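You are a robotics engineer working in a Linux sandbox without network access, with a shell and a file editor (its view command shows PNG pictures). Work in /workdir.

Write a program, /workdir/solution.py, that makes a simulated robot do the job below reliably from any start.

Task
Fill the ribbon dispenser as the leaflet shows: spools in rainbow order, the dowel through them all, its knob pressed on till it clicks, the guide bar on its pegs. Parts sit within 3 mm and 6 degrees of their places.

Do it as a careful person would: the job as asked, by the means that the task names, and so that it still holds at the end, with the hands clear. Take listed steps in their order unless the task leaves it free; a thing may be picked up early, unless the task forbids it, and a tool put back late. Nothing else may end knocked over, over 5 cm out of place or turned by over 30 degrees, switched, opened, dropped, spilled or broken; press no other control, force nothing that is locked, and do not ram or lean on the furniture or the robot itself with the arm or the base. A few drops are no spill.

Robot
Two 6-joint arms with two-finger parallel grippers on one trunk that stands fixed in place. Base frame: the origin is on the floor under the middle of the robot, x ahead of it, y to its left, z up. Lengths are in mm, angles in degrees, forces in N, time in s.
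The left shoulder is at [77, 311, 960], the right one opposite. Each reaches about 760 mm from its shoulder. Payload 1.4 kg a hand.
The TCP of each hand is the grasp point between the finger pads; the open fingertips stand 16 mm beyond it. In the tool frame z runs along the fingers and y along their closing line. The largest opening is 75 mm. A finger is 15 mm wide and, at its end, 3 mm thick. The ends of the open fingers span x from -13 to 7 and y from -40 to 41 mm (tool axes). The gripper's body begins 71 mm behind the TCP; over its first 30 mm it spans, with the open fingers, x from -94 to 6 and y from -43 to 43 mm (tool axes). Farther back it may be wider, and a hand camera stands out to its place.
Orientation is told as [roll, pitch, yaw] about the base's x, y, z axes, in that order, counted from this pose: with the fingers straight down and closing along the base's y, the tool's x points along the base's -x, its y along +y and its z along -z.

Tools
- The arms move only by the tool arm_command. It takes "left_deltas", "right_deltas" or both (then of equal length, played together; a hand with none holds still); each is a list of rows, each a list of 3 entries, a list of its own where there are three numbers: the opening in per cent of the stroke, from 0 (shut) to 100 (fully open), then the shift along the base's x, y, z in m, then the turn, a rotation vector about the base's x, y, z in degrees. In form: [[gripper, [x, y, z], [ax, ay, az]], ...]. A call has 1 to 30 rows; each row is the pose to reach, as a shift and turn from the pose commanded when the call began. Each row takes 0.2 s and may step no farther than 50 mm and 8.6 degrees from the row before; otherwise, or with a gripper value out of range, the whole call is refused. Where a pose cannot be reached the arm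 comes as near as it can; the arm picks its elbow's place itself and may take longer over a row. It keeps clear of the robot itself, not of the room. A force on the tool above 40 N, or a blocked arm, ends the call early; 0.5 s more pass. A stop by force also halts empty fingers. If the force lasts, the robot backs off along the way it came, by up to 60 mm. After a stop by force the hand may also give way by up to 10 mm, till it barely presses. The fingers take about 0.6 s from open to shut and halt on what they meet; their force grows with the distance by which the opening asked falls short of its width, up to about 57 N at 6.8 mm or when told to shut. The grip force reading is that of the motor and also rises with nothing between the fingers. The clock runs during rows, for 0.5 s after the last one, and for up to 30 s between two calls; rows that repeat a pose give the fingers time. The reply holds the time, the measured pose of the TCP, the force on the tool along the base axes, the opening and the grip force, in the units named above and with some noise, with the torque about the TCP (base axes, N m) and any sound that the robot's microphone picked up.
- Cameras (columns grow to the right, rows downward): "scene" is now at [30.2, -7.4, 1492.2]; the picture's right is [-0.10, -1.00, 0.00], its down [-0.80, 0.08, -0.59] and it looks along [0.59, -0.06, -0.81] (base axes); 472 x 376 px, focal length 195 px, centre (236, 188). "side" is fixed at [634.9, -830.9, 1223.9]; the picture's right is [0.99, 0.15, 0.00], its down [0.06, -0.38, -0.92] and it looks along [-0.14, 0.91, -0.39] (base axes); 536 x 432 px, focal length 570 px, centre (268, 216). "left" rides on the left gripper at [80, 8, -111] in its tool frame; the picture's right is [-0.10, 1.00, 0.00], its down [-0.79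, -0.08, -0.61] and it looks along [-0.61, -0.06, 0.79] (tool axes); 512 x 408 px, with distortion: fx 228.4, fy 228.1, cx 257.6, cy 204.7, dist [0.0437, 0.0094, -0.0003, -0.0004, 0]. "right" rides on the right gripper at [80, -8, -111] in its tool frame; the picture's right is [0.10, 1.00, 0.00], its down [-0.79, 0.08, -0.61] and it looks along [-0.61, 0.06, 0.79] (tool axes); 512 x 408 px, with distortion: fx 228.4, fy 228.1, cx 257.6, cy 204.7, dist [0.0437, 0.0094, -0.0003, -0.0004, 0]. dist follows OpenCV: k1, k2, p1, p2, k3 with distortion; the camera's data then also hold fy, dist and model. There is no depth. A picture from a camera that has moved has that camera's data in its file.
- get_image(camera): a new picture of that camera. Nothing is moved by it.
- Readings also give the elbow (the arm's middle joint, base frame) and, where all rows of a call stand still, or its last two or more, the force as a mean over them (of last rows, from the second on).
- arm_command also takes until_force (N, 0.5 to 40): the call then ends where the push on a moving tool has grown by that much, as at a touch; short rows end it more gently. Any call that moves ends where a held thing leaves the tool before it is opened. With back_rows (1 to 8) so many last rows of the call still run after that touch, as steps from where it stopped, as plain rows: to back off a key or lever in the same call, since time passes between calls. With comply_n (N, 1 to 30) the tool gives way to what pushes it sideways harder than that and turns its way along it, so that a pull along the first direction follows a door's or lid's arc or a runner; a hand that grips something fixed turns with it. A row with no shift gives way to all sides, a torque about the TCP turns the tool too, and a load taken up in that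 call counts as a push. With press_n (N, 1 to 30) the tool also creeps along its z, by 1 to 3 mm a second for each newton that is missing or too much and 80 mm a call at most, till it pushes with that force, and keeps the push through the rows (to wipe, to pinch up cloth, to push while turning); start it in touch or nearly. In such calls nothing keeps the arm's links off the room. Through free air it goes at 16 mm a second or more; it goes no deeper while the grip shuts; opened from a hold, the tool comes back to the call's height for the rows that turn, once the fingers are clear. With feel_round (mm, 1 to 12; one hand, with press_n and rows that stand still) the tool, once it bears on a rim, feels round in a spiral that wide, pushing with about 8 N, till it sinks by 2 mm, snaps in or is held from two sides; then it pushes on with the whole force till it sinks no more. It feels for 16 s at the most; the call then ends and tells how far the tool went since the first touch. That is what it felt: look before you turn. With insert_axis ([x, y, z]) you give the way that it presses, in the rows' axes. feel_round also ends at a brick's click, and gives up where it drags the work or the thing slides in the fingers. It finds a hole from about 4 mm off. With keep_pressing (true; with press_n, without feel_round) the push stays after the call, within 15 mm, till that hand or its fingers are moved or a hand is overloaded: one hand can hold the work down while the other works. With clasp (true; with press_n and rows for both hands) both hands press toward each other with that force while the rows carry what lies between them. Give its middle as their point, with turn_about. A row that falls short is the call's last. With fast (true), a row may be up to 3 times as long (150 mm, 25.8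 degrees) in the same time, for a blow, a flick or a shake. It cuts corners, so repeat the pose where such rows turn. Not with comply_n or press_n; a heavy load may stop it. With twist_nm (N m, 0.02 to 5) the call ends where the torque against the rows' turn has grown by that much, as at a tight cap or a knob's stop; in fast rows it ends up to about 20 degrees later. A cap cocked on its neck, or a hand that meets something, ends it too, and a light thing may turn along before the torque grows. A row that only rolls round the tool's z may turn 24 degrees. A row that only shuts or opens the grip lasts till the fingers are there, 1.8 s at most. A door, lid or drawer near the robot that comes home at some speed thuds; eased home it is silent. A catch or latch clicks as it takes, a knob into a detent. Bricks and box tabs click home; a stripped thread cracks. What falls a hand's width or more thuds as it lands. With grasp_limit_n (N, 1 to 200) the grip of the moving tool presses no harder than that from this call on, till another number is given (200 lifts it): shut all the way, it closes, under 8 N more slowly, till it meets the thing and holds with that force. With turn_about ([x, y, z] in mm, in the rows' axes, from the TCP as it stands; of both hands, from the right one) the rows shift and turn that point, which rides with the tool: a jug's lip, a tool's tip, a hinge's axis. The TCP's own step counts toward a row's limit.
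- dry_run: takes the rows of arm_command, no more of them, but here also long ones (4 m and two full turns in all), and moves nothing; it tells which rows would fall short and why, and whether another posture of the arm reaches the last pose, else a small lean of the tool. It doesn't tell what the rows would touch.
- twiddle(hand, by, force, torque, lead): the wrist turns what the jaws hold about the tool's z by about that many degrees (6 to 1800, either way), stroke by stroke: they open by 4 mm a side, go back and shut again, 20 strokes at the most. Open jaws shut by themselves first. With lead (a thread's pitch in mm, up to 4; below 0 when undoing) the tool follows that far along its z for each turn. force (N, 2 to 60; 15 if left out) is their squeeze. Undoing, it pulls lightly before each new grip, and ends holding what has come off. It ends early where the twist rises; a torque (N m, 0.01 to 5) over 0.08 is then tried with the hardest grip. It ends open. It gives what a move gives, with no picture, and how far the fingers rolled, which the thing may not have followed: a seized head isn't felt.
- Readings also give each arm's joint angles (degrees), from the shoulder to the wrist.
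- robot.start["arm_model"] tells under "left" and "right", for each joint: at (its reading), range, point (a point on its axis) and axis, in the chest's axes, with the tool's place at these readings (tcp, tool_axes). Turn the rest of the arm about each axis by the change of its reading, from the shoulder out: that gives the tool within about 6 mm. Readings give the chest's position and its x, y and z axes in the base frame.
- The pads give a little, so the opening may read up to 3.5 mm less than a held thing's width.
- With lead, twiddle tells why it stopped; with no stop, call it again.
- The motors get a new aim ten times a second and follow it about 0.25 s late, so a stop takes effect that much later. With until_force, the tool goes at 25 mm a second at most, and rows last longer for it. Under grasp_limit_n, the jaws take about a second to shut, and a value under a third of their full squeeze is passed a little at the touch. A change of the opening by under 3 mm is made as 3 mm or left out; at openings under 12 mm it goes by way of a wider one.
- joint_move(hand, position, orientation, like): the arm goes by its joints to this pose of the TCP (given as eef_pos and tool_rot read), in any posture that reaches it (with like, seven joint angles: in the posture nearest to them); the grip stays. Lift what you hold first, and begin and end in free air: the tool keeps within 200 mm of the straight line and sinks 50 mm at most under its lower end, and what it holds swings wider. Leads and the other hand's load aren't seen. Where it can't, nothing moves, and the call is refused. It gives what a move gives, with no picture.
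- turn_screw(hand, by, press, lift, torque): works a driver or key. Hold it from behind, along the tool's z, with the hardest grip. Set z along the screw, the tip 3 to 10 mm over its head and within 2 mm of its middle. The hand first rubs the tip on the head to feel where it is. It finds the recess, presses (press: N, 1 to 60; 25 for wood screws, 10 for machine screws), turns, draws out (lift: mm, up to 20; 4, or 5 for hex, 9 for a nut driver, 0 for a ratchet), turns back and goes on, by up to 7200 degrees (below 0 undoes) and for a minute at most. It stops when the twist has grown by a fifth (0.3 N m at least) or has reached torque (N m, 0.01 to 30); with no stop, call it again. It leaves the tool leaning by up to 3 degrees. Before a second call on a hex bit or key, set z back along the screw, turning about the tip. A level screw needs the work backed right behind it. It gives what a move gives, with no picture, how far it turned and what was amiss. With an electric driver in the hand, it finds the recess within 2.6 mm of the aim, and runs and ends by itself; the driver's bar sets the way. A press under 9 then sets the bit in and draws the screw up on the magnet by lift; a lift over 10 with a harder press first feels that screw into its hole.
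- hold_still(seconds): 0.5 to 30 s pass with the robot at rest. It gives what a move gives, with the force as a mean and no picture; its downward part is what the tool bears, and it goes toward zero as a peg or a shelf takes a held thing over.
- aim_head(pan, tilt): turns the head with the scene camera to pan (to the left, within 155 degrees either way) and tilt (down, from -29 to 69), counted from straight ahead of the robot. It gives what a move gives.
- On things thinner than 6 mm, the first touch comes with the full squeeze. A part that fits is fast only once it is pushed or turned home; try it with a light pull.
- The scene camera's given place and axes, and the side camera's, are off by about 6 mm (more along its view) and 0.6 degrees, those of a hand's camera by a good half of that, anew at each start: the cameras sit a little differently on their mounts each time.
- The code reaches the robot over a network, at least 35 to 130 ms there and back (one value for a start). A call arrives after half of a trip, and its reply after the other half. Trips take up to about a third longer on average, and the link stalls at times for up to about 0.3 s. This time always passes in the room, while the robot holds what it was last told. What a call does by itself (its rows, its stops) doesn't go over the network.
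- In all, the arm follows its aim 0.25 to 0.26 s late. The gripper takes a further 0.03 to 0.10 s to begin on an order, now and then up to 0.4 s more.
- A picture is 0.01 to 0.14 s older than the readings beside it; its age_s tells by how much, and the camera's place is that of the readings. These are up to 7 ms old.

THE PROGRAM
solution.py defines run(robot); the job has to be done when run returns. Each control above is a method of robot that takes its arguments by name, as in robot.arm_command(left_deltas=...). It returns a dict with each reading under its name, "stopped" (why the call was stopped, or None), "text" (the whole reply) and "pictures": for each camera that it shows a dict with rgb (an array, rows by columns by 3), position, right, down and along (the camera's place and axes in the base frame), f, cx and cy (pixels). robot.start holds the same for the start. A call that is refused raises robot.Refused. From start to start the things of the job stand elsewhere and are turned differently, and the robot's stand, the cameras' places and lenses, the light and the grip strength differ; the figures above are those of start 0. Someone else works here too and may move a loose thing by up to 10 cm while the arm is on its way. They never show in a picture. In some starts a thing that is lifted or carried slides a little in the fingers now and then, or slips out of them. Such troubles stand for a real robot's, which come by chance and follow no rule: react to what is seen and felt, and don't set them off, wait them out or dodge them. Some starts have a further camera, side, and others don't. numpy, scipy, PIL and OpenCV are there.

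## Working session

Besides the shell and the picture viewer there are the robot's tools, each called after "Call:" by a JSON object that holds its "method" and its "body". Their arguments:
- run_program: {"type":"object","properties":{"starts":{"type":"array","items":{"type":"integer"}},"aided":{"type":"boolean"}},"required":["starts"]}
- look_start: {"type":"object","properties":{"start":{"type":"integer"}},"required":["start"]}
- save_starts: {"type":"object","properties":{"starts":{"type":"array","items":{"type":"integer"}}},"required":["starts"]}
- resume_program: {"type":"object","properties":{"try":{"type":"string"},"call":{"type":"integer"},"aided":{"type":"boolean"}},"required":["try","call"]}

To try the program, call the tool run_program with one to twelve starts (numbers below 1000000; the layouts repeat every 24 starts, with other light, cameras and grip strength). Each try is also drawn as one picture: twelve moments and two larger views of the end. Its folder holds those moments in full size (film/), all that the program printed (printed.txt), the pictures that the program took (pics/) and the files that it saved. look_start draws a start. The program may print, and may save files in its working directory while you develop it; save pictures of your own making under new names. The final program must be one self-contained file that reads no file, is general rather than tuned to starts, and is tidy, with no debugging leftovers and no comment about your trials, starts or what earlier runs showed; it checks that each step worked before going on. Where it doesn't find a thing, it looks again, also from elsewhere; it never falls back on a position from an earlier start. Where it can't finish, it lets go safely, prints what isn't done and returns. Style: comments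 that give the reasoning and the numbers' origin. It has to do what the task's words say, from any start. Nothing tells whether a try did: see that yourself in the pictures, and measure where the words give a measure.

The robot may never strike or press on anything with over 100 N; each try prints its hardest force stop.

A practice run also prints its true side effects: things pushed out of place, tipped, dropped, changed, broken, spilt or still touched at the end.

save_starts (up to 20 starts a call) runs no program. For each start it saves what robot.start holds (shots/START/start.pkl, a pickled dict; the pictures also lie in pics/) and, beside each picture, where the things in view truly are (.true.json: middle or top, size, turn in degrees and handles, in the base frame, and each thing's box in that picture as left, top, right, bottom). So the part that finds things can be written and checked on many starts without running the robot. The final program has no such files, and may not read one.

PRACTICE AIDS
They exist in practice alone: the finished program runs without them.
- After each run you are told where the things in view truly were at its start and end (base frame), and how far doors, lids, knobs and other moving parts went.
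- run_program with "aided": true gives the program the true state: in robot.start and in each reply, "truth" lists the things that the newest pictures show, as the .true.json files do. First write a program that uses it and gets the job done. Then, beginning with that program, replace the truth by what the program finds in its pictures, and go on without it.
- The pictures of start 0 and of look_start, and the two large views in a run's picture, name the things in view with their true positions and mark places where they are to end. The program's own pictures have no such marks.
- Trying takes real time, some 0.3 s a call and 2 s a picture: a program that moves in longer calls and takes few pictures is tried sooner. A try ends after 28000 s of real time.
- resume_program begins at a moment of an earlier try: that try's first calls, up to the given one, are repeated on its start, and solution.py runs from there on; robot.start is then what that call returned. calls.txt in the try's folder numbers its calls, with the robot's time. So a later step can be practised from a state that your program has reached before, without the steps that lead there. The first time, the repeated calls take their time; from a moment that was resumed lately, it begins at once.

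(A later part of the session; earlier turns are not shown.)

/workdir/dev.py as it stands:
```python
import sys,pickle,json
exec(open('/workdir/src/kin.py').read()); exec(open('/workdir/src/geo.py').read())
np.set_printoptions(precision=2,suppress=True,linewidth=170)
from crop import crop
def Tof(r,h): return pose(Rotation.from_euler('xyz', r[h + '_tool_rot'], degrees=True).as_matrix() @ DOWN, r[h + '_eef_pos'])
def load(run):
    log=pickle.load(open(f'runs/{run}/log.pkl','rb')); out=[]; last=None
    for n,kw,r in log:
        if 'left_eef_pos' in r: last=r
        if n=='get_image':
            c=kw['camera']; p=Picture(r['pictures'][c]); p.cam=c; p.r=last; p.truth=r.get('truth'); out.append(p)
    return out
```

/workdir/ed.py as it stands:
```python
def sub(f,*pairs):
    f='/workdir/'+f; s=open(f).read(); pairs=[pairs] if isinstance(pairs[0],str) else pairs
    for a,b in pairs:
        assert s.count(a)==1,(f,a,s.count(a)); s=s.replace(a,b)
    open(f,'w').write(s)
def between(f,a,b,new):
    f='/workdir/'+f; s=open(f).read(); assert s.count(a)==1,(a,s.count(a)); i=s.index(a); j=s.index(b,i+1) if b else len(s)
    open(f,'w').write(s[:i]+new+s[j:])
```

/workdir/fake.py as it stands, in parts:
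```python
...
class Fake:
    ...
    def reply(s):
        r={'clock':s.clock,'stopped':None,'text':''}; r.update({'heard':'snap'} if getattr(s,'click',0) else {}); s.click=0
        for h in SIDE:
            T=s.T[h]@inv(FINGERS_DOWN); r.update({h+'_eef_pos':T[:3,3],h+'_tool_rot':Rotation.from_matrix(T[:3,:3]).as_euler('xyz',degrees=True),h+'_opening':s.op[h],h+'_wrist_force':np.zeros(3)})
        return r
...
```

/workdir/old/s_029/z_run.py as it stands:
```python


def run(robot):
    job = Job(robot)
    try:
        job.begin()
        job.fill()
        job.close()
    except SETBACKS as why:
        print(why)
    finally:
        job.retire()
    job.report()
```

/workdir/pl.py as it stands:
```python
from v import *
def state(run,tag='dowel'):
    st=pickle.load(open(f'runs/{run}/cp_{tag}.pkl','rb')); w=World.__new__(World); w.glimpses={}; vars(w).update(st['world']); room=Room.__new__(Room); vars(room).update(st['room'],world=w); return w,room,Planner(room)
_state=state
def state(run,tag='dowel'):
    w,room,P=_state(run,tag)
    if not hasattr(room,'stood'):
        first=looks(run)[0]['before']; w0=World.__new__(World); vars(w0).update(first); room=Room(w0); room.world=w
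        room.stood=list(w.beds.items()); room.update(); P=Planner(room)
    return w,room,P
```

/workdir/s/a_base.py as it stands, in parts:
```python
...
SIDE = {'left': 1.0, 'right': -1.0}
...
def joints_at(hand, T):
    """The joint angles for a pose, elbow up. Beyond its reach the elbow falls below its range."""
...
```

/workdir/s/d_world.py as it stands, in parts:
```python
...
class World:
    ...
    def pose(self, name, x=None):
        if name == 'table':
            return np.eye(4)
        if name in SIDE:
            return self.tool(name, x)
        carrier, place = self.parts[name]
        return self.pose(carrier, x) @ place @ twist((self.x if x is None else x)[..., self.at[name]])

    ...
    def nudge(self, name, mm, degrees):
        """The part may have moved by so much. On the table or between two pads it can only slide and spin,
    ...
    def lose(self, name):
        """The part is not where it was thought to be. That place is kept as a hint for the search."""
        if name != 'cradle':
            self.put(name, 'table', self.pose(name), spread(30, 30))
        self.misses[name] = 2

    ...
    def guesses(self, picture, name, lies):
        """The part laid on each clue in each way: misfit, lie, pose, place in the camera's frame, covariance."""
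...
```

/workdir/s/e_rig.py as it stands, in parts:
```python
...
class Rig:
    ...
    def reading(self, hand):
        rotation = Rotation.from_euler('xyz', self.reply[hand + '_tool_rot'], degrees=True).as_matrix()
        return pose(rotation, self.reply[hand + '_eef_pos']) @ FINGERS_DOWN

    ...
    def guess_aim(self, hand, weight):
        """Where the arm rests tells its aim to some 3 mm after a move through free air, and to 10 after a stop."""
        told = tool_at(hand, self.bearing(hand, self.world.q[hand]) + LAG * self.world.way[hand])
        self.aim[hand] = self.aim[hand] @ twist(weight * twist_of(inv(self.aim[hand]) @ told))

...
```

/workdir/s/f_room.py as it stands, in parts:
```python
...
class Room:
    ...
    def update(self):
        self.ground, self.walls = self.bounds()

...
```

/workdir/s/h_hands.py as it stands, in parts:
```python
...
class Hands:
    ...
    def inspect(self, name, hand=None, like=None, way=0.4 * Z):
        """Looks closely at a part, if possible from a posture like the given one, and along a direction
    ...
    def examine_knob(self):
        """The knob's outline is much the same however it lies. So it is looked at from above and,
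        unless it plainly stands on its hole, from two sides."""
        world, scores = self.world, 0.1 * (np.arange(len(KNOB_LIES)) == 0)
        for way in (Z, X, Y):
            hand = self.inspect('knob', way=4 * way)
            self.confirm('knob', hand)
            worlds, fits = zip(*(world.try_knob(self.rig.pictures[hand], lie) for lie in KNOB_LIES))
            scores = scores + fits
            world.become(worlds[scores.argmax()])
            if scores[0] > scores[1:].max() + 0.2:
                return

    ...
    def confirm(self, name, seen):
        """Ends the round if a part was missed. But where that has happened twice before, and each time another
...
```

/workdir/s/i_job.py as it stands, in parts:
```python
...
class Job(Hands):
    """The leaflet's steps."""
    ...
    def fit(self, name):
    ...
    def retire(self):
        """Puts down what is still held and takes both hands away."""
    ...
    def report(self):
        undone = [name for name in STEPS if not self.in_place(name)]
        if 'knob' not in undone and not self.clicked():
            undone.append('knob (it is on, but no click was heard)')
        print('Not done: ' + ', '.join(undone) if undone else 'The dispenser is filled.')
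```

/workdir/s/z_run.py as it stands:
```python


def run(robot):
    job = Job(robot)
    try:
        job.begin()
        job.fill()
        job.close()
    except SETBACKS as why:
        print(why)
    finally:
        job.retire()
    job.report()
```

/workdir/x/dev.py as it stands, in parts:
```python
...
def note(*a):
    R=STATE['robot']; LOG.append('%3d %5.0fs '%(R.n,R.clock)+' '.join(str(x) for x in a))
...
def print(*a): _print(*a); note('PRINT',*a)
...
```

```bash
cd /workdir && grep -n "SETBACKS" s/*.py | head -3; cat s/a_base.py; cat s/e_rig.py
```

```text
s/a_base.py:29:SETBACKS = (Failed, ValueError, ArithmeticError, LookupError, cv2.error)
s/i_job.py:453:            with contextlib.suppress(*SETBACKS):
s/i_job.py:471:            except SETBACKS as why:
"""Fill the ribbon dispenser: six spools, the dowel, its knob and the guide bar.

The arms' readings are off by millimetres and degrees, while the fits are about a millimetre wide.
So the program matches solid models of the parts to the hand cameras' pictures, and one Kalman
filter holds the places of the parts together with the errors of both arms. Every move is planned
in that filter's frame, and every step is looked at before the next begins.

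Lengths are in mm and angles in degrees; a pose is a 4 x 4 matrix, and most functions take stacks.
"""
import contextlib
import copy
import functools
import itertools

import cv2
import numpy as np
from scipy.spatial import ConvexHull
from scipy.spatial.transform import Rotation

X, Y, Z = np.eye(3)
TABLE_Z = 740.0


class Failed(Exception):
    """A step did not work; the message says what was seen or felt."""


# What a step may end in. A picture that shows too little of a part can leave its fit without a solution.
SETBACKS = (Failed, ValueError, ArithmeticError, LookupError, cv2.error)


# ---------------------------------------------------------------------------------------- poses

def norm(v):
    return np.linalg.norm(v, axis=-1)


def unit(v):
    return np.asarray(v, float) / (norm(v)[..., None] + 1e-12)


def pose(rotation=np.eye(3), place=(0, 0, 0)):
    place = np.asarray(place, float)
    T = np.zeros(np.broadcast_shapes(rotation.shape[:-2], place.shape[:-1]) + (4, 4))
    T[..., :3, :3], T[..., :3, 3], T[..., 3, 3] = rotation, place, 1
    return T


def shift(place):
    return pose(place=place)


def turn(vector, place=(0, 0, 0)):
    """The pose of a rotation vector."""
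    vector = np.asarray(vector, float)
    matrix = Rotation.from_rotvec(vector.reshape(-1, 3), degrees=True).as_matrix()
    return pose(matrix.reshape(vector.shape + (3,)), place)


def turns(axis, angles):
    return turn(np.multiply.outer(np.asarray(angles, float), axis))


def turn_of(T):
    vector = Rotation.from_matrix(T[..., :3, :3].reshape(-1, 3, 3)).as_rotvec(degrees=True)
    return vector.reshape(T.shape[:-2] + (3,))


def twist(six):
    """The pose of six numbers: a shift and a rotation vector."""
    return turn(six[..., 3:], six[..., :3])


def twist_of(T):
    return np.concatenate([T[..., :3, 3], turn_of(T)], -1)


def inv(T):
    back = np.swapaxes(T[..., :3, :3], -1, -2)
    return pose(back, -(back @ T[..., :3, 3:])[..., 0])


def apply(T, points):
    points = np.asarray(points, float)
    if points.ndim == 1:
        return T[..., :3, :3] @ points + T[..., :3, 3]
    return points @ np.swapaxes(T[..., :3, :3], -1, -2) + T[..., None, :3, 3]


def moved(T, by):
    """T shifted along the axes of the frame that it is given in."""
    return shift(by) @ T


def line(start, end, count):
    """Poses on the straight way from one pose to another."""
    return start @ twist(np.linspace(0, 1, count)[:, None] * twist_of(inv(start) @ end))


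def alike(one, two, mm, degrees):
    off = twist_of(inv(one) @ two)
    return norm(off[:3]) < mm and norm(off[3:]) < degrees


def angle(a, b):
    return np.degrees(np.arccos(np.clip((unit(a) * unit(b)).sum(-1), -1, 1)))


# ----------------------------------------------------------------------------------------- arms
# The chain of robot.start["arm_model"] with all joints at zero, without its idle third joint.

SIDE = {'left': 1.0, 'right': -1.0}
OTHER = {'left': 'right', 'right': 'left'}
FOOT = {hand: np.array([60, 300 * side, 960]) for hand, side in SIDE.items()}
JOINT_POINTS = np.array([[0, 0, 0], [20, 0, 0], [20, 0, 264], [-40, 0, 509], [-40, 0, 583], [-40, 0, 583.0]])
WRIST = np.array([-44, 0, -166.3])  # where the last two axes meet, in the tool frame
LOW = np.array([-148, -88, 22, -88, 2, -118.0])  # at 14 degrees the elbow is straight, and the arm lashes about
HIGH = np.array([173, 118, 175, 88, 178, 118.0])
FINGERS_DOWN = pose(np.diag([-1.0, 1.0, -1.0]))
# The hand cameras' given places and axes (right, down, along), in the tool frame.
LENS = {hand: turn(5.6 * side * Z, [80.3, 8 * side, -111.1]) @ turn(-37.75 * Y) @ turn(90 * Z)
        for hand, side in SIDE.items()}
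# Friction holds each joint so many degrees behind its command (measured by moving to and fro).
LAG = np.array([0.17, 0.38, 0.24, 0.2, 0.25, 0.19])
# A joint's torque for each degree that it is held off its command (N m), from the readings under a push.
STIFFNESS = np.radians([80, 80, 80, 10, 10, 10])


def joint_axes(hand):
    return np.array([-SIDE[hand] * Z, Y, Y, Y, -SIDE[hand] * X, Y])


def links(hand, q):
    """How far each of the six links has moved from its place at zero."""
    steps = turn(q[..., None] * joint_axes(hand))
    points = FOOT[hand] + JOINT_POINTS
    steps[..., :3, 3] = points - (steps[..., :3, :3] @ points[..., None])[..., 0]
    return np.stack(list(itertools.accumulate(np.moveaxis(steps, -3, 0), np.matmul)), -3)


def tool_at(hand, q):
    at_zero = turn(SIDE[hand] * 90 * X, FOOT[hand] + JOINT_POINTS[5]) @ shift(-WRIST)
    return links(hand, q)[..., 5, :, :] @ at_zero


def joint_places(hand, moves):
    return (moves[..., :3, :3] @ (FOOT[hand] + JOINT_POINTS)[..., None])[..., 0] + moves[..., :3, 3]


def joints_at(hand, T):
    """The joint angles for a pose, elbow up. Beyond its reach the elbow falls below its range."""
    side, x, z = SIDE[hand], T[..., :3, 0], T[..., :3, 2]
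    wrist = apply(T, WRIST) - FOOT[hand]
    out = unit(wrist * [1, 1, 0])
    pitch = np.arctan2((z * out).sum(-1), z[..., 2]) % (2 * np.pi)
    far, high = (wrist * out).sum(-1) - 20 - 74 * np.sin(pitch), wrist[..., 2] - 74 * np.cos(pitch)
    upper, fore, crook, span = 264.0, np.hypot(245, 60), np.arctan2(60, 245), np.hypot(far, high)
    elbow = np.arccos(np.clip((span ** 2 - upper ** 2 - fore ** 2) / (2 * upper * fore), -1, 1))
    shoulder = np.arctan2(far, high) - np.arctan2(fore * np.sin(elbow), upper + fore * np.cos(elbow))
    unrolled = out * np.cos(pitch)[..., None] - Z * np.sin(pitch)[..., None]
    q = np.degrees(np.stack([
        -side * np.arctan2(out[..., 1], out[..., 0]), shoulder, elbow + crook, pitch - shoulder - elbow - crook,
        np.arccos(np.clip(-side * (z * np.cross(Z, out)).sum(-1), -1, 1)),
        -side * np.arctan2((np.cross(unrolled, x) * z).sum(-1), (unrolled * x).sum(-1))], -1))
    q[..., 2] -= np.maximum(span - upper - fore, 0)
    return q


def leeway(q):
    """Degrees to the nearest joint limit. The elbow's count less: near the stretch they are worth
    little reach. The wrist's last two axes fall in line at the ends of the fifth joint's range."""
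    return (np.minimum(q - LOW, HIGH - q) * [1, 1, 0.3, 1, 0.5, 1]).min(-1)


def torques(hand, moves, point, force):
    """The torque on each joint (N m) of a force at a point."""
    axes = (moves[..., :3, :3] @ joint_axes(hand)[..., None])[..., 0]
    return (np.cross(point[..., None, :] - joint_places(hand, moves), force / 1000) * axes).sum(-1)


def joint_loads(hand, q):
    """Gravity's torque on each joint, from rough masses at the elbow, the wrist and the gripper."""
    moves = links(hand, q)
    places = joint_places(hand, moves)
    gripper = apply(moves[..., 5, :, :], FOOT[hand] + JOINT_POINTS[5] + [9, -66 * SIDE[hand], 0])
    return sum(torques(hand, moves, place, -9.81 * kg * Z) * (np.arange(6) < joints)
               for place, kg, joints in ((places[..., 2, :], 1.3, 2), (places[..., 3, :], 1.15, 3), (gripper, 0.9, 6)))


# ------------------------------------------------------------------------------------------ rig

# Each kind of part's weight (N), from how far it pulls the arm down, and its centre of mass.
WEIGHTS = {'spool': (0.25, (0, 0, 0)), 'dowel': (0.15, (-60, 0, 0)), 'knob': (0.07, (0, 0, 0)), 'bar': (0.3, (0, 0, 0))}


class Rig:
    """The robot's calls. Paths are given as joint readings; every reply goes into the world."""

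    def __init__(self, robot):
        self.robot, self.reply = robot, robot.start
        self.aim = {hand: self.reading(hand) for hand in SIDE}  # the commanded pose, which no reply tells
        self.guesses = dict.fromkeys(SIDE, np.inf)  # after a stop the aim is the mean of what so many moves have told
        self.grip = {hand: STROKE for hand in SIDE}
        self.heard = ''
        self.world = World(self.aim)
        self.pictures = {hand: Picture(hand, robot.start['pictures'][hand]) for hand in SIDE}

    def reading(self, hand):
        rotation = Rotation.from_euler('xyz', self.reply[hand + '_tool_rot'], degrees=True).as_matrix()
        return pose(rotation, self.reply[hand + '_eef_pos']) @ FINGERS_DOWN

    def effort(self, hand, q, point, force):
        """How far the joints' commands have to lie beyond q for a force at a point of the tool's frame."""
        true = q + self.world.joint_errors(hand, q, 0, self.world.x)
        return torques(hand, links(hand, true), apply(tool_at(hand, true), point), force[..., None, :]) / STIFFNESS

    def bearing(self, hand, q):
        """The commands that hold the joints at q against the weight of the load."""
        name = self.world.load(hand)
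        if not name:
            return q
        weight, centre = WEIGHTS[kind(name)]
        return q + self.effort(hand, q, apply(self.world.between(hand, name), centre), weight * Z)

    def ways(self, hand, path):
        """Which way each joint goes at each row; a turn back by less than a quarter degree counts in part."""
        steps = np.diff(path, axis=0, prepend=[self.world.q[hand]]) / 0.12
        ways = itertools.accumulate(steps, lambda way, step: np.clip(way + step, -1, 1), initial=self.world.way[hand])
        return np.array(list(ways)[1:])

    def send(self, aims, ways):
        """One call. For each hand that takes part: a stack of poses, and the way its joints go last."""
        count, rows = max(map(len, aims.values())), {}
        for hand, poses in aims.items():
            poses = poses[np.minimum(np.arange(count), len(poses) - 1)]
            shifts, spins = (poses - self.aim[hand])[:, :3, 3] / 1000, turn_of(poses @ inv(self.aim[hand]))
            opening = 100 * self.grip[hand] / STROKE
            rows[hand + '_deltas'] = [[opening, a.tolist(), b.tolist()] for a, b in zip(shifts, spins)]
        try:
            self.reply = self.robot.arm_command(**rows)
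        except self.robot.Refused as refusal:
            raise Failed(f'a move was refused: {refusal}') from None
        for hand in SIDE:
            self.world.arm_moved(hand, joints_at(hand, self.reading(hand)), ways.get(hand, self.world.way[hand]))
            self.world.opening[hand] = self.reply[hand + '_opening']
        self.heard += self.reply.get('heard', '')
        self.aim.update({hand: poses[-1] for hand, poses in aims.items()})
        # A row that falls short ends the call like a stop, but is told under a key of its own.
        return self.reply['stopped'] or next((why for key, why in self.reply.items() if 'out of reach' in key), None)

    def rest(self, hands):
        """Gives the arms a second to come to rest."""
        self.send({hand: self.aim[hand][None].repeat(5, 0) for hand in hands}, {})

    def command(self, aims, ways):
        """Returns why the call was stopped, if it was."""
        stopped = self.send(aims, ways)
        if stopped:
            self.rest(aims)
            for hand in aims:
                self.guess_aim(hand, 1)
                self.guesses[hand] = 0
        return stopped

    def guess_aim(self, hand, weight):
        """Where the arm rests tells its aim to some 3 mm after a move through free air, and to 10 after a stop."""
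        told = tool_at(hand, self.bearing(hand, self.world.q[hand]) + LAG * self.world.way[hand])
        self.aim[hand] = self.aim[hand] @ twist(weight * twist_of(inv(self.aim[hand]) @ told))

    def follow(self, hand, path):
        """Leads a hand along a path. Returns why it was stopped, if it was."""
        while len(path):
            # A call has 30 rows at most, and beyond a quarter turn their rotation vectors spread apart.
            within = np.cumprod(norm(turn_of(inv(self.aim[hand]) @ tool_at(hand, path[:29]))) < 90).sum()
            part, path = np.split(path, [max(within, 1)])
            ways = self.ways(hand, part)
            commands = tool_at(hand, np.clip(self.bearing(hand, part) + LAG * ways, LOW + 0.3, HIGH - 0.3))
            before = self.world.q[hand]
            stopped = self.command({hand: commands[[*range(len(part)), -1]]}, {hand: ways[-1]})
            if stopped:
                return stopped
            if norm(self.world.q[hand] - before) > 5:
                self.guesses[hand] += 1
                self.guess_aim(hand, 1 / self.guesses[hand])
        return None

    def shake(self, hand, q):
        """A shiver that dies away leaves each joint in the middle of its friction's dead band."""
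        fading = [0.8, -0.7, 0.6, -0.5, 0.45, -0.4, 0.35, -0.3, 0.2, -0.1, 0, 0]
        swings = np.outer(fading, [0.6, 0.8, -1.2, 1, 0.8, 0.8])
        return self.command({hand: tool_at(hand, self.bearing(hand, q) + swings)}, {hand: np.zeros(6)})

    def press(self, pushes):
        """For each hand: a short path, a point of the tool's frame, and the force that it is to push with at each
        row. The soft joints need the command some 5 mm further on for each newton, and turned by a degree."""
        aims, ways = {}, {}
        for hand, (path, point, forces) in pushes.items():
            way = self.ways(hand, path)
            commands = self.bearing(hand, path) + LAG * way + self.effort(hand, path, point, forces)
            aims[hand], ways[hand] = tool_at(hand, commands), way[-1]
        self.command(aims, ways)

    def relax(self, hand):
        """Takes the command back to where the arm is, so that it presses no more."""
        start = joints_at(hand, self.aim[hand])
        path = paced(hand, np.linspace(start, self.bearing(hand, self.world.q[hand]), 20), 25, 4)
        self.command({hand: tool_at(hand, path)}, {hand: np.zeros(6)})

    def set_grip(self, hand, opening):
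        self.grip[hand] = min(opening, STROKE)
        self.command({hand: self.aim[hand][None]}, {})
        return self.world.opening[hand]

    def picture(self, hand):
        self.pictures[hand] = Picture(hand, self.robot.get_image(camera=hand)['pictures'][hand])
        return self.pictures[hand]
```

```bash
cd /workdir && cat x/dev.py x/all3.py; cat mkcp.py; cat rp.py; ls runs/030_start163 runs/029_start163 | head -60; tail -30 runs/029_start163/printed.txt
```

```text
import pickle,time,traceback,os,zlib,base64
np.set_printoptions(precision=2,suppress=True,linewidth=190)
NAMES={'dispenser cradle':'cradle','guide bar':'bar','end knob':'knob','spool dowel':'dowel',**{c+' satin spool':c for c in RAINBOW}}
class Logged:
    def __init__(s,robot):
        s.r=robot; s.start=robot.start; s.Refused=robot.Refused; s.log=[]; s.n=0; s.clock=0; s.truth={}
    def __getattr__(s,n):
        def f(**kw):
            r=getattr(s.r,n)(**kw); s.n+=1; s.clock=r.get('clock',s.clock)
            s.truth.update({NAMES[t['name']]:t for t in r.get('truth',[]) if t['name'] in NAMES})
            s.log.append((s.n,n,kw,{k:v for k,v in r.items() if k!='pictures'})); 
            odd=[l for l in r['text'].split('\n') if l.strip() and not l.startswith(('clock','left','right','chest','head pan'))]
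            odd=[l for l in odd if not l.startswith('stops so far')]+[l for l in r['text'].split('\n') if 'out of reach' in l]
            if n=='arm_command' and odd: note('  REPLY',odd)
            return r
        return f
LOG=[]; LOOKS=[]; STATE={}; T0=time.time()
def note(*a):
    R=STATE['robot']; LOG.append('%3d %5.0fs '%(R.n,R.clock)+' '.join(str(x) for x in a))
def world_state(w): return copy.deepcopy({k:v for k,v in vars(w).items()})
def job_state():
    job=STATE.get('job')
    return copy.deepcopy({'rig':{k:getattr(job.rig,k) for k in('aim','guesses','grip')},'job':{k:v for k,v in vars(job).items() if k not in('world','rig','room','planner')}}) if job else {}
def checkpoint(job,tag):
    st={'world':world_state(job.world),'room':{k:v for k,v in vars(job.room).items() if k!='world'},'rig':{k:v for k,v in vars(job.rig).items() if k not in('world','robot','pictures','reply')},
        'job':{k:v for k,v in vars(job).items() if k not in('world','rig','room','planner')},'n':STATE['robot'].n}
    pickle.dump(st,open(f'cp_{tag}.pkl','wb')); note('CHECKPOINT',tag)
def restore(robot,st):
    job=Job.__new__(Job); w=World.__new__(World); vars(w).update(st['world'])
    job.world=w; job.rig=Rig.__new__(Rig); job.rig.guesses=dict.fromkeys(SIDE,np.inf); vars(job.rig).update(st['rig'],world=w,robot=robot,pictures={},reply=robot.start)
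    job.room=Room.__new__(Room); job.room.stood=list(w.beds.items()); vars(job.room).update(st['room'],world=w); job.planner=Planner(job.room); vars(job).update(st['job']); robot.n=st['n']
    return job
_study=World.study; _accept=World.accept; ACC=[]
def accept(w,hand,name,s):
    ACC.append('%s %.2f/%d%s'%(name[:3],s.share,s.count,'' if (k:=w.learn(hand,name,s)[2])<15 else ' !%.0f'%k)); _accept(w,hand,name,s)
def study(w,p,wanted=()):
    ACC.clear(); raw=p.rgb.astype(np.uint8); t=time.time(); before=world_state(w); seen=_study(w,p,wanted)
    note('look#%d'%len(LOOKS),p.hand[0],wanted or '',', '.join(ACC),*['MISS '+n for n in wanted if n not in seen],*['m:%s%d'%(n,k) for n,k in w.misses.items() if k],'(%.1fs)'%(time.time()-t))
    LOOKS.append(dict(hand=p.hand,png=cv2.imencode('.png',raw)[1],matrix=p.matrix,dist=p.dist,before=before,after=world_state(w),wanted=wanted,truth=dict(STATE['robot'].truth),n=STATE['robot'].n,**job_state())); return seen
World.study=study; World.accept=accept
def traced(cls,name,after=None):
    f=getattr(cls,name)
    def g(s,*a,**k):
        if not after: note(name,*[x for x in a if isinstance(x,(str,int,float,list))])
        r=f(s,*a,**k)
        if after: note(name,*after(s,r,*a,**k))
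        return r
    setattr(cls,name,g)
Rig.force=lambda s,hand: np.array(s.reply.get(hand+'_mean force',s.reply[hand+'_wrist_force']))
def terr(w,hand,T):
    e=twist_of(inv(T)@w.tool(hand)); return [hand[0],'err',(T[:3,:3]@e[:3]).round(1),'%.1f°'%norm(e[3:])]
for n in 'search inspect approach close_on let_go fetch park set_down slide_cradle grip_dowel squeeze'.split(): traced(Job,n)
traced(Job,'slide',lambda s,r,hand,T,*a,**k: terr(s.world,hand,T)+['F',s.rig.force(hand)])
traced(Rig,'shake',lambda s,r,hand,q,*a,**k: [hand[0],'dq',(s.world.q[hand]-q).round(2),(tool_at(hand,s.world.q[hand])-tool_at(hand,q))[:3,3].round(1)])
traced(Rig,'set_grip',lambda s,r,hand,o,**k: [hand[0],o,'->',r])
traced(Job,'seat_for',lambda s,r,hand,*a: [name:=s.world.load(hand),'held',twist_of(s.world.between(hand,name))[:3].round(1),'axis',s.world.between(hand,name)[:3,0].round(2),'seat',r[:3,3].round(0)])
_print=print
def print(*a): _print(*a); note('PRINT',*a)
def run(robot):
    robot=Logged(robot); STATE['robot']=robot; job=None
    try:
        job=restore(robot,pickle.loads(zlib.decompress(base64.b85decode(RESUME)))) if RESUME else Job(robot)
        STATE['job']=job; experiment(job,robot)
    except Exception: print(traceback.format_exc())
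    finally:
        if job: checkpoint(job,'end')
        open('log.txt','w').write('\n'.join(LOG)+'\n'); pickle.dump(LOOKS,open('looks.pkl','wb')); pickle.dump(robot.log,open('log.pkl','wb')); pickle.dump(MOVES,open('moves.pkl','wb'))
        _print('real %.0fs, %d looks, %d calls'%(time.time()-T0,len(LOOKS),robot.n))
MOVES=[]; _command=Rig.command
def command(s,aims,ways,**k):
    r=_command(s,aims,ways,**k); w=s.world
    for h in ways:
        MOVES.append(dict(n=STATE['robot'].n,hand=h,cmd=joints_at(h,aims[h][-1]),rows=len(aims[h]),way=ways[h],q=w.q[h].copy(),load=w.load(h),held=w.between(h,w.load(h)) if w.load(h) else None,path=joints_at(h,aims[h])))
    return r
Rig.command=command
def loadstate(s,hand):
    w=s.world; n=w.load(hand); D=w.between('cradle',n); t=STATE['robot'].truth; out=[n,'at',(apply(D,DOWEL_TIP*X*(n=='dowel'))-HOMES[n][:3,3]+206*X*(n=='dowel')).round(1)]
    if n in t and 'cradle' in t:
        C=turn(t['cradle']['yaw']*Z,[*t['cradle']['centre'][:2],740]); out+=['TRUE',(apply(inv(C),t[n]['centre'])-HOMES[n][:3,3]+(98*X if n=='dowel' else 0)).round(1)]
    return out
traced(Job,'knob_out',lambda s,r,hand: ['%.1f'%r,*loadstate(s,hand)])
traced(Job,'hook',lambda s,r,hand,*a,**k: [hand[0],*loadstate(s,hand)])
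traced(Job,'hang_bar',lambda s,r,hand,*a,**k: [hand[0],*loadstate(s,hand)])
traced(Job,'work_in',lambda s,r,hand,*a,**k: [hand[0],*loadstate(s,hand)])
traced(Job,'rub',lambda s,r,hand,T,p,push,stroke,asides: [hand[0],'stroke',stroke.round(1),asides,*loadstate(s,hand)])
def fitstate(job,r,eye,name,point,*a):
    w=job.world; D=w.between('cradle',name); t=STATE['robot'].truth; out=[name,'out %.1f'%(D[0,3]-HOMES[name][0,3]),'org',(D[:3,3]-HOMES[name][:3,3])[1:].round(1),'tip',(apply(D,point)-HOMES[name][:3,3])[1:].round(1),'sd',np.sqrt(np.diag(job.doubt_in_cradle(name,point))).round(2),'cradle',w.pose('cradle')[:2,3].round(1)]
    if name in t and 'cradle' in t:
        C=turn(t['cradle']['yaw']*Z,[*t['cradle']['centre'][:2],740]); out+=['TRUE',(apply(inv(C),t[name]['centre'])-HOMES[name][:3,3]+(98*X if name=='dowel' else 0)).round(1)]
    return out
traced(Job,'watch',fitstate)
traced(Job,'viewpoint',lambda s,r,hand,pts,*a,**k: [hand[0],'worth %.2f'%r[1],'moves %.0f'%norm(r[0]-s.world.q[hand]),'eye',(apply(s.world.tool(hand,q=r[0]),LENS[hand][:3,3])-np.vstack(pts).mean(0))@s.world.pose('cradle')[:3,:3] if 'cradle' in s.world.parts else ''])
def experiment(job,robot):
    w=job.world
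    try:
        if not RESUME: job.begin()
        if w.carrier('dowel')=='table' and not os.environ.get('DONE'): job.fill(); checkpoint(job,'spools')
        job.close()
    except Failed as why: print(why)
    finally: job.retire()
    job.report()
_fit=Job.fit
def fit(s,n):
    was=s.in_place(n); _fit(s,n)
    if not was and n not in RAINBOW: checkpoint(s,n); print(n,np.round(s.off_home(n),1),'at %.0fs'%STATE['robot'].clock)
Job.fit=fit
"""mkcp.py RUN LOOK : a checkpoint at a logged look -> /tmp/cp.pkl"""
from v import *
d=glob.glob(f'runs/{sys.argv[1]}*/')[0]; L=looks(sys.argv[1])[int(sys.argv[2])]; n=L['n']; st=pickle.load(open(d+'cp_end.pkl','rb'))
st['world']=L['after']; st['n']=n
if 'rig' in L: st['rig'].update(L['rig']); st['job'].update(L['job'])
else:
    for m in pickle.load(open(d+'moves.pkl','rb')):
        if m['n']<=n: st['rig']['aim'][m['hand']]=tool_at(m['hand'],m['cmd'])
    for k,f,kw,r in pickle.load(open(d+'log.pkl','rb')):
        for h in SIDE:
            if k<=n and h+'_deltas' in kw: st['rig']['grip'][h]=kw[h+'_deltas'][-1][0]*0.75
    st['rig']['adrift']=dict.fromkeys(SIDE,0)
pickle.dump(st,open('/tmp/cp.pkl','wb')); print(n,st['rig']['grip'])
"""replay an unaided try's hand pictures through a world"""
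from pl import *
def shot(run,tag):
    f=glob.glob(f'runs/{run}/pics/{tag}_*.json')[0]; d=json.load(open(f)); hand='left' if 'left' in f.split('/')[-1] else 'right'
    d['rgb']=cv2.imread(f[:-4]+'png')[...,::-1]
    C=pose(np.array([d['right'],d['down'],d['along']]).T,d['position']); u,_,vt=np.linalg.svd(C[:3,:3]); C[:3,:3]=u@vt
    return hand,d,joints_at(hand,C@inv(LENS[hand]))
def show(w,name):
    T=w.pose(name); return '%s at %s x %s z %s'%(name,T[:3,3].round(),T[:3,0].round(2),T[:3,2].round(2))
runs/029_start163:
calls.txt
film
film.png
pics
printed.txt
solution.py

runs/030_start163:
calls.txt
cp_bar.pkl
cp_dowel.pkl
cp_end.pkl
cp_knob.pkl
cp_spools.pkl
film
film.png
log.pkl
log.txt
looks.pkl
moves.pkl
pics
printed.txt
solution.py
bar: the bar slipped out of the left hand
bar: the bar was not seen where it was expected
bar: the bar was not seen where it was expected
bar: the bar was not seen where it was expected
bar: the bar was not seen where it was expected
bar: the bar was not seen where it was expected
bar: the bar was not seen where it was expected
bar: the bar was not seen where it was expected
bar: given up
Not done: bar
```

```bash
cd /workdir && python3 - <<'E'
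from ed import *
sub('s/h_hands.py',"""            self.confirm('knob', hand)
            worlds, fits""","""            self.confirm('knob', hand)
            if not hand:
                continue
            worlds, fits""")
E
sed -n 255,330p runs/029_start163/calls.txt | cut -c1-170; grep -n "def lose" -A14 s/d_world.py; grep -n "def nudge" -A10 s/d_world.py; grep -n "def arm_moved" -A16 s/d_world.py; cat build.py
```

```text
255 587.3 s arm_command
256 588.3 s arm_command
257 588.3 s get_image
258 589.1 s get_image
259 592.1 s arm_command
260 592.1 s get_image
261 599.6 s arm_command
262 604.2 s arm_command
263 604.3 s get_image
264 605.5 s get_image
265 611.2 s arm_command
266 612.6 s arm_command
267 615.0 s arm_command
268 615.1 s get_image
269 616.7 s arm_command
270 619.2 s arm_command
271 619.2 s get_image
272 624.8 s arm_command
273 628.6 s arm_command
274 631.9 s arm_command
275 633.5 s arm_command
276 633.6 s get_image
277 636.9 s arm_command
278 637.0 s get_image
279 640.4 s arm_command
280 641.4 s arm_command
281 643.8 s arm_command
282 645.9 s arm_command
283 647.4 s arm_command
284 652.3 s arm_command
285 652.3 s get_image
286 657.9 s arm_command
287 659.5 s arm_command
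288 659.6 s get_image
289 665.9 s arm_command
290 667.5 s arm_command
291 667.5 s get_image
292 673.6 s arm_command
293 677.2 s arm_command
294 677.3 s get_image
295 681.1 s arm_command
296 681.2 s get_image
297 686.2 s arm_command
298 689.7 s arm_command
299 689.8 s get_image
300 693.5 s arm_command
301 693.6 s get_image
302 699.7 s arm_command
303 699.8 s get_image
304 705.5 s arm_command
305 709.1 s arm_command
306 709.1 s get_image
307 713.0 s arm_command
308 713.0 s get_image
309 718.9 s arm_command
310 720.0 s arm_command
311 720.1 s get_image
312 726.0 s arm_command
313 730.3 s arm_command
314 730.4 s get_image
315 735.2 s arm_command
316 735.3 s get_image
317 741.5 s arm_command
318 741.6 s get_image
319 748.1 s arm_command
320 752.7 s arm_command
321 754.2 s arm_command
322 754.3 s get_image
323 759.2 s arm_command
324 759.3 s get_image
325 764.7 s arm_command
326 764.8 s get_image
327 770.8 s arm_command
328 774.4 s arm_command
329 774.4 s get_image
330 778.0 s arm_command
173:    def lose(self, name):
174-        """The part is not where it was thought to be. That place is kept as a hint for the search."""
175-        if name != 'cradle':
176-            self.put(name, 'table', self.pose(name), spread(30, 30))
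177-        self.misses[name] = 2
178-
179-    def arm_moved(self, hand, q, way):
180-        """What was learnt of the drift fades as the joints go on: half of it in some 10 degrees."""
181-        at, kept = self.at[hand, 'drift'], np.exp(-norm(q - self.q[hand]) / 30 - np.abs(way - self.way[hand]) / 8)
182-        self.x[at] *= kept
183-        self.P[at] *= kept[:, None]
184-        self.P[:, at] *= kept
185-        self.P[at, at] += np.diag((1 - kept ** 2) * np.square(ARM_ERRORS['drift']))
186-        self.q[hand], self.way[hand] = q, way
187-
157:    def nudge(self, name, mm, degrees):
158-        """The part may have moved by so much. On the table or between two pads it can only slide and spin,
159-        and a dowel that lies in both end plates can only slide."""
160-        if self.carrier(name) == 'table':
161-            self.add_doubt(name, along(self.pose(name), spread([mm, mm, 0], [0, 0, degrees])))
162-        elif self.carrier(name) in SIDE:
163-            between_pads = spread([mm, mm / 20, mm], [degrees / 20, degrees, degrees / 20])
164-            self.add_doubt(name, along(self.parts[name][1], between_pads))
165-        elif name == 'dowel' and (self.between('cradle', name) - HOMES[name])[0, 3] < 9:
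166-            self.add_doubt(name, spread([mm, 0, 0], 0))
167-        else:
179:    def arm_moved(self, hand, q, way):
180-        """What was learnt of the drift fades as the joints go on: half of it in some 10 degrees."""
181-        at, kept = self.at[hand, 'drift'], np.exp(-norm(q - self.q[hand]) / 30 - np.abs(way - self.way[hand]) / 8)
182-        self.x[at] *= kept
183-        self.P[at] *= kept[:, None]
184-        self.P[:, at] *= kept
185-        self.P[at, at] += np.diag((1 - kept ** 2) * np.square(ARM_ERRORS['drift']))
186-        self.q[hand], self.way[hand] = q, way
187-
188-    # Learning from a picture.
189-
190-    def linearise(self, place):
191-        """A pose that is given as a function of the state, and how the state moves it along its own axes."""
192-        places = place(self.x + np.vstack([np.zeros_like(self.x), 1e-4 * np.eye(len(self.x))]))
193-        return places[0], twist_of(inv(places[0]) @ places[1:]).T / 1e-4
194-
195-    def doubt(self, place):
import glob,sys,zlib,base64
args=sys.argv[1:]; cp=[a for a in args if a.endswith('.pkl')]; extra=[a for a in args if a.endswith('.py')]
src=''.join(open(f).read() for f in sorted(glob.glob('/workdir/s/[a-y]_*.py')))
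if extra:
    src+=''.join('\n\n'+open(f).read() for f in ['/workdir/x/dev.py']+extra)
    src+='\nRESUME=%r\n'%(base64.b85encode(zlib.compress(open(cp[0],'rb').read())) if cp else None)
    if cp:
        import pickle; print('resume at call',pickle.load(open(cp[0],'rb'))['n'])
else: src+=open('/workdir/s/z_run.py').read()
open('/workdir/solution.py','w').write(src.rstrip('\n')+'\n'); compile(src,'solution.py','exec'); print(src.count('\n'),'lines')
```

```bash
cd /workdir && cat > x/res163.py <<'E'
def experiment(job,robot):
    w=job.world; rig=job.rig; job.missed={}
    for h in SIDE:
        w.q[h]=joints_at(h,rig.reading(h)); w.way[h]=np.zeros(6); w.opening[h]=rig.reply[h+'_opening']
        rig.aim[h]=rig.reading(h); rig.guess_aim(h,1); rig.guesses[h]=0; rig.grip[h]=max(w.opening[h],0)
    note('openings',w.opening,'cradle',w.pose('cradle')[:3,3])
    w.nudge('cradle',15,8); w.lose('bar'); job.room.update()
    try:
        job.inspect('cradle'); job.inspect('cradle',way=2*X)
        note('cradle',w.pose('cradle')[:3,3])
        job.fit('bar')
    except Failed as why: print(why)
    finally: job.retire()
    job.report()
_confirm=Job.confirm
def confirm(s,name,seen):
    _confirm(s,name,seen)
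    if not seen: note('EXCUSED',name)
Job.confirm=confirm
E
python3 build.py x/res163.py runs/030_start163/cp_knob.pkl; ls runs/029_start163/pics | tail -70 | head -20
```

```text
resume at call 263
2813 lines
276_left.json
276_left.png
283_left.json
283_left.png
285_left.json
285_left.png
289_right.json
289_right.png
292_right.json
292_right.png
294_right.json
294_right.png
297_right.json
297_right.png
298_left.json
298_left.png
300_left.json
300_left.png
303_left.json
303_left.png
```

Call:
{"method": "resume_program", "body": {"try": "029_start163", "call": 284, "aided": true}}

```text
start 163: the program ran to its end; ended at 869 s after 80 calls; force stops 0; side effects: none; picture: runs/031_start163/film.png
truly, at the start (base frame, mm): dispenser cradle middle [530.0, 143.0, 773.0], turned -89.0 degrees; red satin spool middle [521.0, -109.0, 774.0], turned -143.0 degrees; orange satin spool middle [408.0, 441.0, 774.0], turned 173.0 degrees; yellow satin spool middle [395.0, 334.0, 774.0], turned -7.0 degrees; green satin spool middle [489.0, -66.0, 774.0], turned 37.0 degrees; blue satin spool middle [401.0, 388.0, 774.0], turned 173.0 degrees; purple satin spool middle [554.0, -152.0, 774.0], turned 37.0 degrees; spool dowel middle [686.0, -9.0, 759.0], turned -36.0 degrees; guide bar middle [430.0, 150.0, 750.0], turned -89.0 degrees; end knob middle [351.0, 275.0, 750.0], turned 176.0 degrees; grooved post middle [542.0, -442.0, 814.0], turned -79.0 degrees; spool holder middle [401.0, 388.0, 749.0], turned -97.0 degrees; grooved post middle [593.0, -432.0, 814.0], turned -79.0 degrees; grooved post middle [644.0, -422.0, 814.0], turned -79.0 degrees; post stand middle [619.0, -427.0, 751.0], turned 11.0 degrees; crown frame middle [603.0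, -567.0, 749.0], turned -74.0 degrees
truly, at the end (base frame, mm): dispenser cradle middle [525.0, 152.0, 773.0], turned -80.0 degrees; red satin spool middle [524.0, 224.0, 777.0], turned 10.0 degrees; orange satin spool middle [529.0, 195.0, 777.0], turned 10.0 degrees; yellow satin spool middle [534.0, 168.0, 777.0], turned 10.0 degrees; green satin spool middle [539.0, 140.0, 777.0], turned 10.0 degrees; blue satin spool middle [543.0, 113.0, 777.0], turned 10.0 degrees; purple satin spool middle [548.0, 84.0, 777.0], turned 10.0 degrees; spool dowel middle [537.0, 149.0, 776.0], turned 10.0 degrees; guide bar middle [491.0, 146.0, 758.0], turned -80.0 degrees; end knob middle [518.0, 255.0, 776.0], turned 10.0 degrees; spool holder middle [399.0, 388.0, 749.0], turned -97.0 degrees; grooved post middle [542.0, -442.0, 814.0], turned -79.0 degrees; grooved post middle [593.0, -432.0, 814.0], turned -79.0 degrees
bar: the bar was not seen where it was expected
bar: the bar was not seen where it was expected
The dispenser is filled.
real 915s, 30 looks, 343 calls
```

```bash
cd /workdir && cut -c1-170 runs/031_start163/log.txt | head -90
```

```text
263     0s openings {'left': 0.0, 'right': 30.5} cradle [522.91 150.81 739.97]
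263     0s inspect cradle
263     0s viewpoint l worth 1.66 moves 39 eye [-41.86 -91.4  194.  ]
263     0s viewpoint r worth 1.01 moves 148 eye [  19.82 -170.29  152.22]
265   655s look#0 l ('cradle',) cra 0.84/133, ora 0.68/112, yel 0.75/77, gre 0.52/94, blu 0.53/68, pur 0.70/46 m:bar2 (1.8s)
265   655s inspect cradle
265   655s viewpoint l worth 2.72 moves 72 eye [  -2.94 -184.92  134.64]
265   655s viewpoint r worth 1.88 moves 169 eye [   7.27 -334.5   229.42]
267   661s look#1 l ('cradle',) cra 0.88/224, red 0.68/65 !16, ora 0.72/76, yel 0.59/75, gre 0.78/58, blu 0.71/69, pur 0.64/69 !18, dow 0.68/22, kno 0.94/17 m:bar2 (2.3s)
267   661s cradle [521.31 147.51 739.97]
267   661s search ['cradle']
267   661s search ['bar']
269   668s look#2 l ('bar',) cra 0.77/129, red 0.71/45, yel 0.65/34, pur 0.91/23, dow 0.71/14, bar 1.00/76 (2.8s)
269   668s fetch bar
269   668s search ['bar']
269   668s inspect bar
269   668s viewpoint l worth 4.39 moves 64 eye [  19.   -187.1   131.55]
269   668s viewpoint r worth 3.58 moves 121 eye [ 106.54 -285.38  203.59]
271   674s look#3 l ('bar',) cra 0.67/224, red 0.60/63, ora 0.81/27, yel 0.56/16, gre 0.85/20, blu 0.76/45, pur 0.56/68, bar 1.00/84, kno 0.71/17 (3.3s)
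271   674s park right
271   674s close_on left bar 20 0
271   674s approach left bar
274   685s look#4 l ('bar',) cra 0.78/93, red 0.71/41, ora 0.65/122, yel 0.56/95, gre 0.52/69, blu 0.82/45, pur 0.79/34, bar 0.53/159 (2.0s)
275   688s slide l err [-0.3 -0.5  1.9] 0.2° F [-0.2  0.1  1.2]
276   688s look#5 l ('bar',) cra 0.82/92, red 0.69/29, ora 0.70/84, yel 0.60/63, gre 0.52/63, blu 0.77/56, pur 0.88/32, bar 0.61/158 (2.2s)
277   692s slide l err [-1.1  0.2 -0. ] 0.4° F [-0.6  0.5  0.5]
278   694s set_grip l 0 -> 18.9
279   696s set_down left
280   696s look#6 l ('bar',) cra 0.85/141, red 0.68/37, ora 0.56/107, yel 0.56/84, gre 0.61/70, blu 0.87/47, pur 0.86/43, bar 0.94/97 (1.6s)
280   696s park right
282   705s look#7 l ('bar',) cra 0.55/75, red 0.61/76, ora 0.74/68, yel 0.53/76, gre 0.64/53, bar 0.98/86, kno 1.00/14 (1.1s)
283   708s slide l err [-0.  -0.  -0.9] 0.4° F [-0.6  0.   0.1]
284   710s slide l err [ 0.7 -3.3  1.3] 0.6° F [-0.5  0.6  0. ]
284   710s let_go left 26.9
285   712s set_grip l 26.9 -> 26.9
287   714s look#8 l ('bar',) cra 0.71/190, red 0.65/68, ora 0.59/71, yel 0.73/56, gre 0.94/17, blu 0.54/35, pur 0.53/60 !16, bar 1.00/68 (4.2s)
287   714s fetch bar
287   714s search ['bar']
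287   714s inspect bar
287   714s viewpoint l worth 4.38 moves 68 eye [  41.92 -165.21  123.45]
287   714s viewpoint r worth 3.15 moves 68 eye [ 248.14 -159.28  263.67]
289   723s look#9 l ('bar',) cra 0.69/213, red 0.74/38, yel 0.56/48, gre 0.64/36, blu 0.76/17, pur 0.86/37, bar 1.00/78, dow 0.55/20, kno 0.64/11 (2.6s)
289   723s park right
289   723s close_on left bar 20 0
289   723s approach left bar
291   731s look#10 l ('bar',) cra 0.87/125, ora 0.78/67, yel 0.60/102, gre 0.60/95, pur 0.56/36 MISS bar (2.6s)
291   731s PRINT bar: the bar was not seen where it was expected
291   731s search ['cradle']
291   731s inspect bar
291   731s viewpoint l worth 1.65 moves 37 eye [-68.09 -32.86 223.49]
291   731s viewpoint r worth 1.04 moves 81 eye [ 229.49 -158.64  251.58]
293   737s look#11 l ('bar',) cra 0.84/101, red 0.62/16, ora 0.78/82 !32, yel 0.75/83, gre 0.55/93, bar 0.51/131 (2.0s)
293   737s search ['bar']
293   737s fetch bar
293   737s search ['bar']
293   737s inspect bar
293   737s viewpoint l worth 4.31 moves 82 eye [  86.51 -162.74  127.25]
293   737s viewpoint r worth 3.93 moves 121 eye [  74.8  -264.52  191.46]
295   743s look#12 l ('bar',) cra 0.68/162, red 0.63/35, ora 0.55/40, yel 0.65/43, gre 0.65/31, pur 0.84/19, bar 1.00/73, dow 0.68/19 (2.6s)
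295   743s park right
295   743s close_on left bar 20 0
295   743s approach left bar
297   751s look#13 l ('bar',) cra 0.90/124, ora 0.71/65, yel 0.55/105, gre 0.55/96, pur 0.56/43 MISS bar (2.5s)
297   751s PRINT bar: the bar was not seen where it was expected
297   751s park left
298   757s park right
298   757s park left
298   757s park right
298   757s search ['cradle']
298   757s inspect bar
298   757s viewpoint l worth 1.48 moves 76 eye [-72.58 -45.16 193.42]
298   757s viewpoint r worth 1.29 moves 103 eye [  85.28 -100.43  171.73]
301   762s look#14 l ('bar',) cra 0.88/173, red 0.87/61, ora 0.70/93, yel 0.72/43, blu 0.55/44, pur 0.61/44, bar 0.54/115, kno 1.00/20 (2.1s)
301   762s search ['bar']
301   762s fetch bar
301   762s search ['bar']
301   762s inspect bar
301   762s viewpoint l worth 4.36 moves 77 eye [  60.04 -178.85  131.57]
301   762s viewpoint r worth 4.00 moves 109 eye [ 102.38 -251.13  186.32]
303   768s look#15 l ('bar',) cra 0.64/166, red 0.59/37, ora 0.53/34, blu 0.79/28, pur 0.92/25, bar 1.00/83, kno 0.60/10 (1.7s)
303   768s park right
303   768s close_on left bar 20 0
303   768s approach left bar
305   775s look#16 l ('bar',) cra 0.87/119, ora 0.72/68, yel 0.63/105, gre 0.59/98 MISS bar (3.3s)
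305   775s EXCUSED bar
306   780s slide l err [ 0.1 -0.1 -0.8] 0.1° F [ 0.2 -0.8  0. ]
307   780s look#17 l ('bar',) cra 0.92/86, yel 0.55/51, gre 0.67/90, pur 0.55/33, bar 0.54/156 (1.4s)
308   783s slide l err [0.5 0.1 0.1] 0.1° F [ 0.6 -0.1  0.2]
309   784s set_grip l 0 -> 18.9
310   786s set_down left
```

View /workdir/runs/031_start163/film.png

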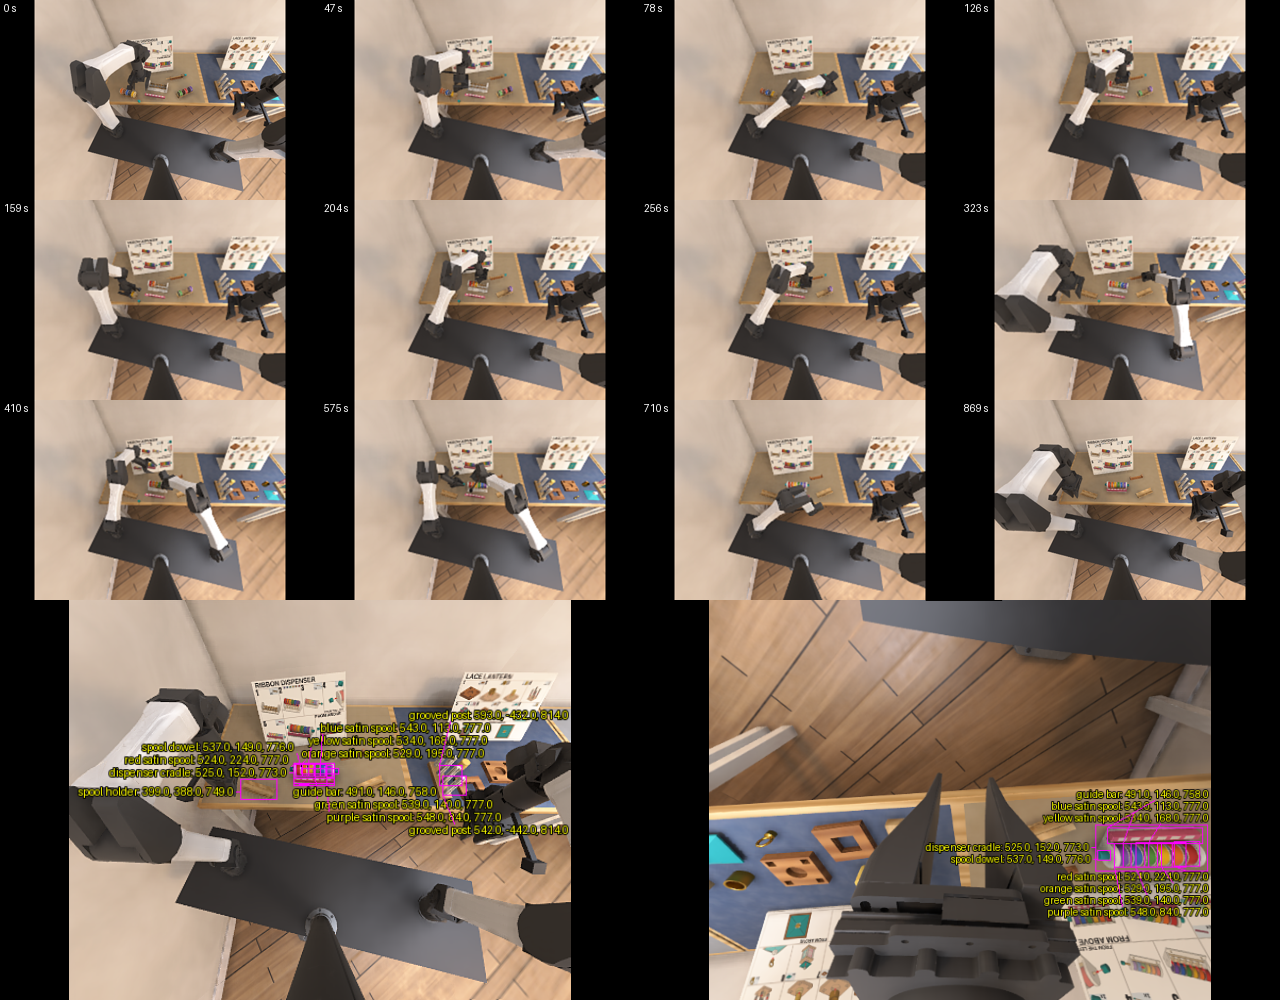

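```bash
cd /workdir && python3 build.py && cp solution.py old/solution_032.py && rm -rf old/s_032 && cp -r s old/s_032 && awk 'length>120' solution.py | wc -l; grep -nE "open\(|pickle|truth|RESUME" solution.py; tail -15 solution.py
```

```text
2709 lines
0
            undone.append('knob (it is on, but no click was heard)')
        print('Not done: ' + ', '.join(undone) if undone else 'The dispenser is filled.')


def run(robot):
    job = Job(robot)
    try:
        job.begin()
        job.fill()
        job.close()
    except SETBACKS as why:
        print(why)
    finally:
        job.retire()
    job.report()
```

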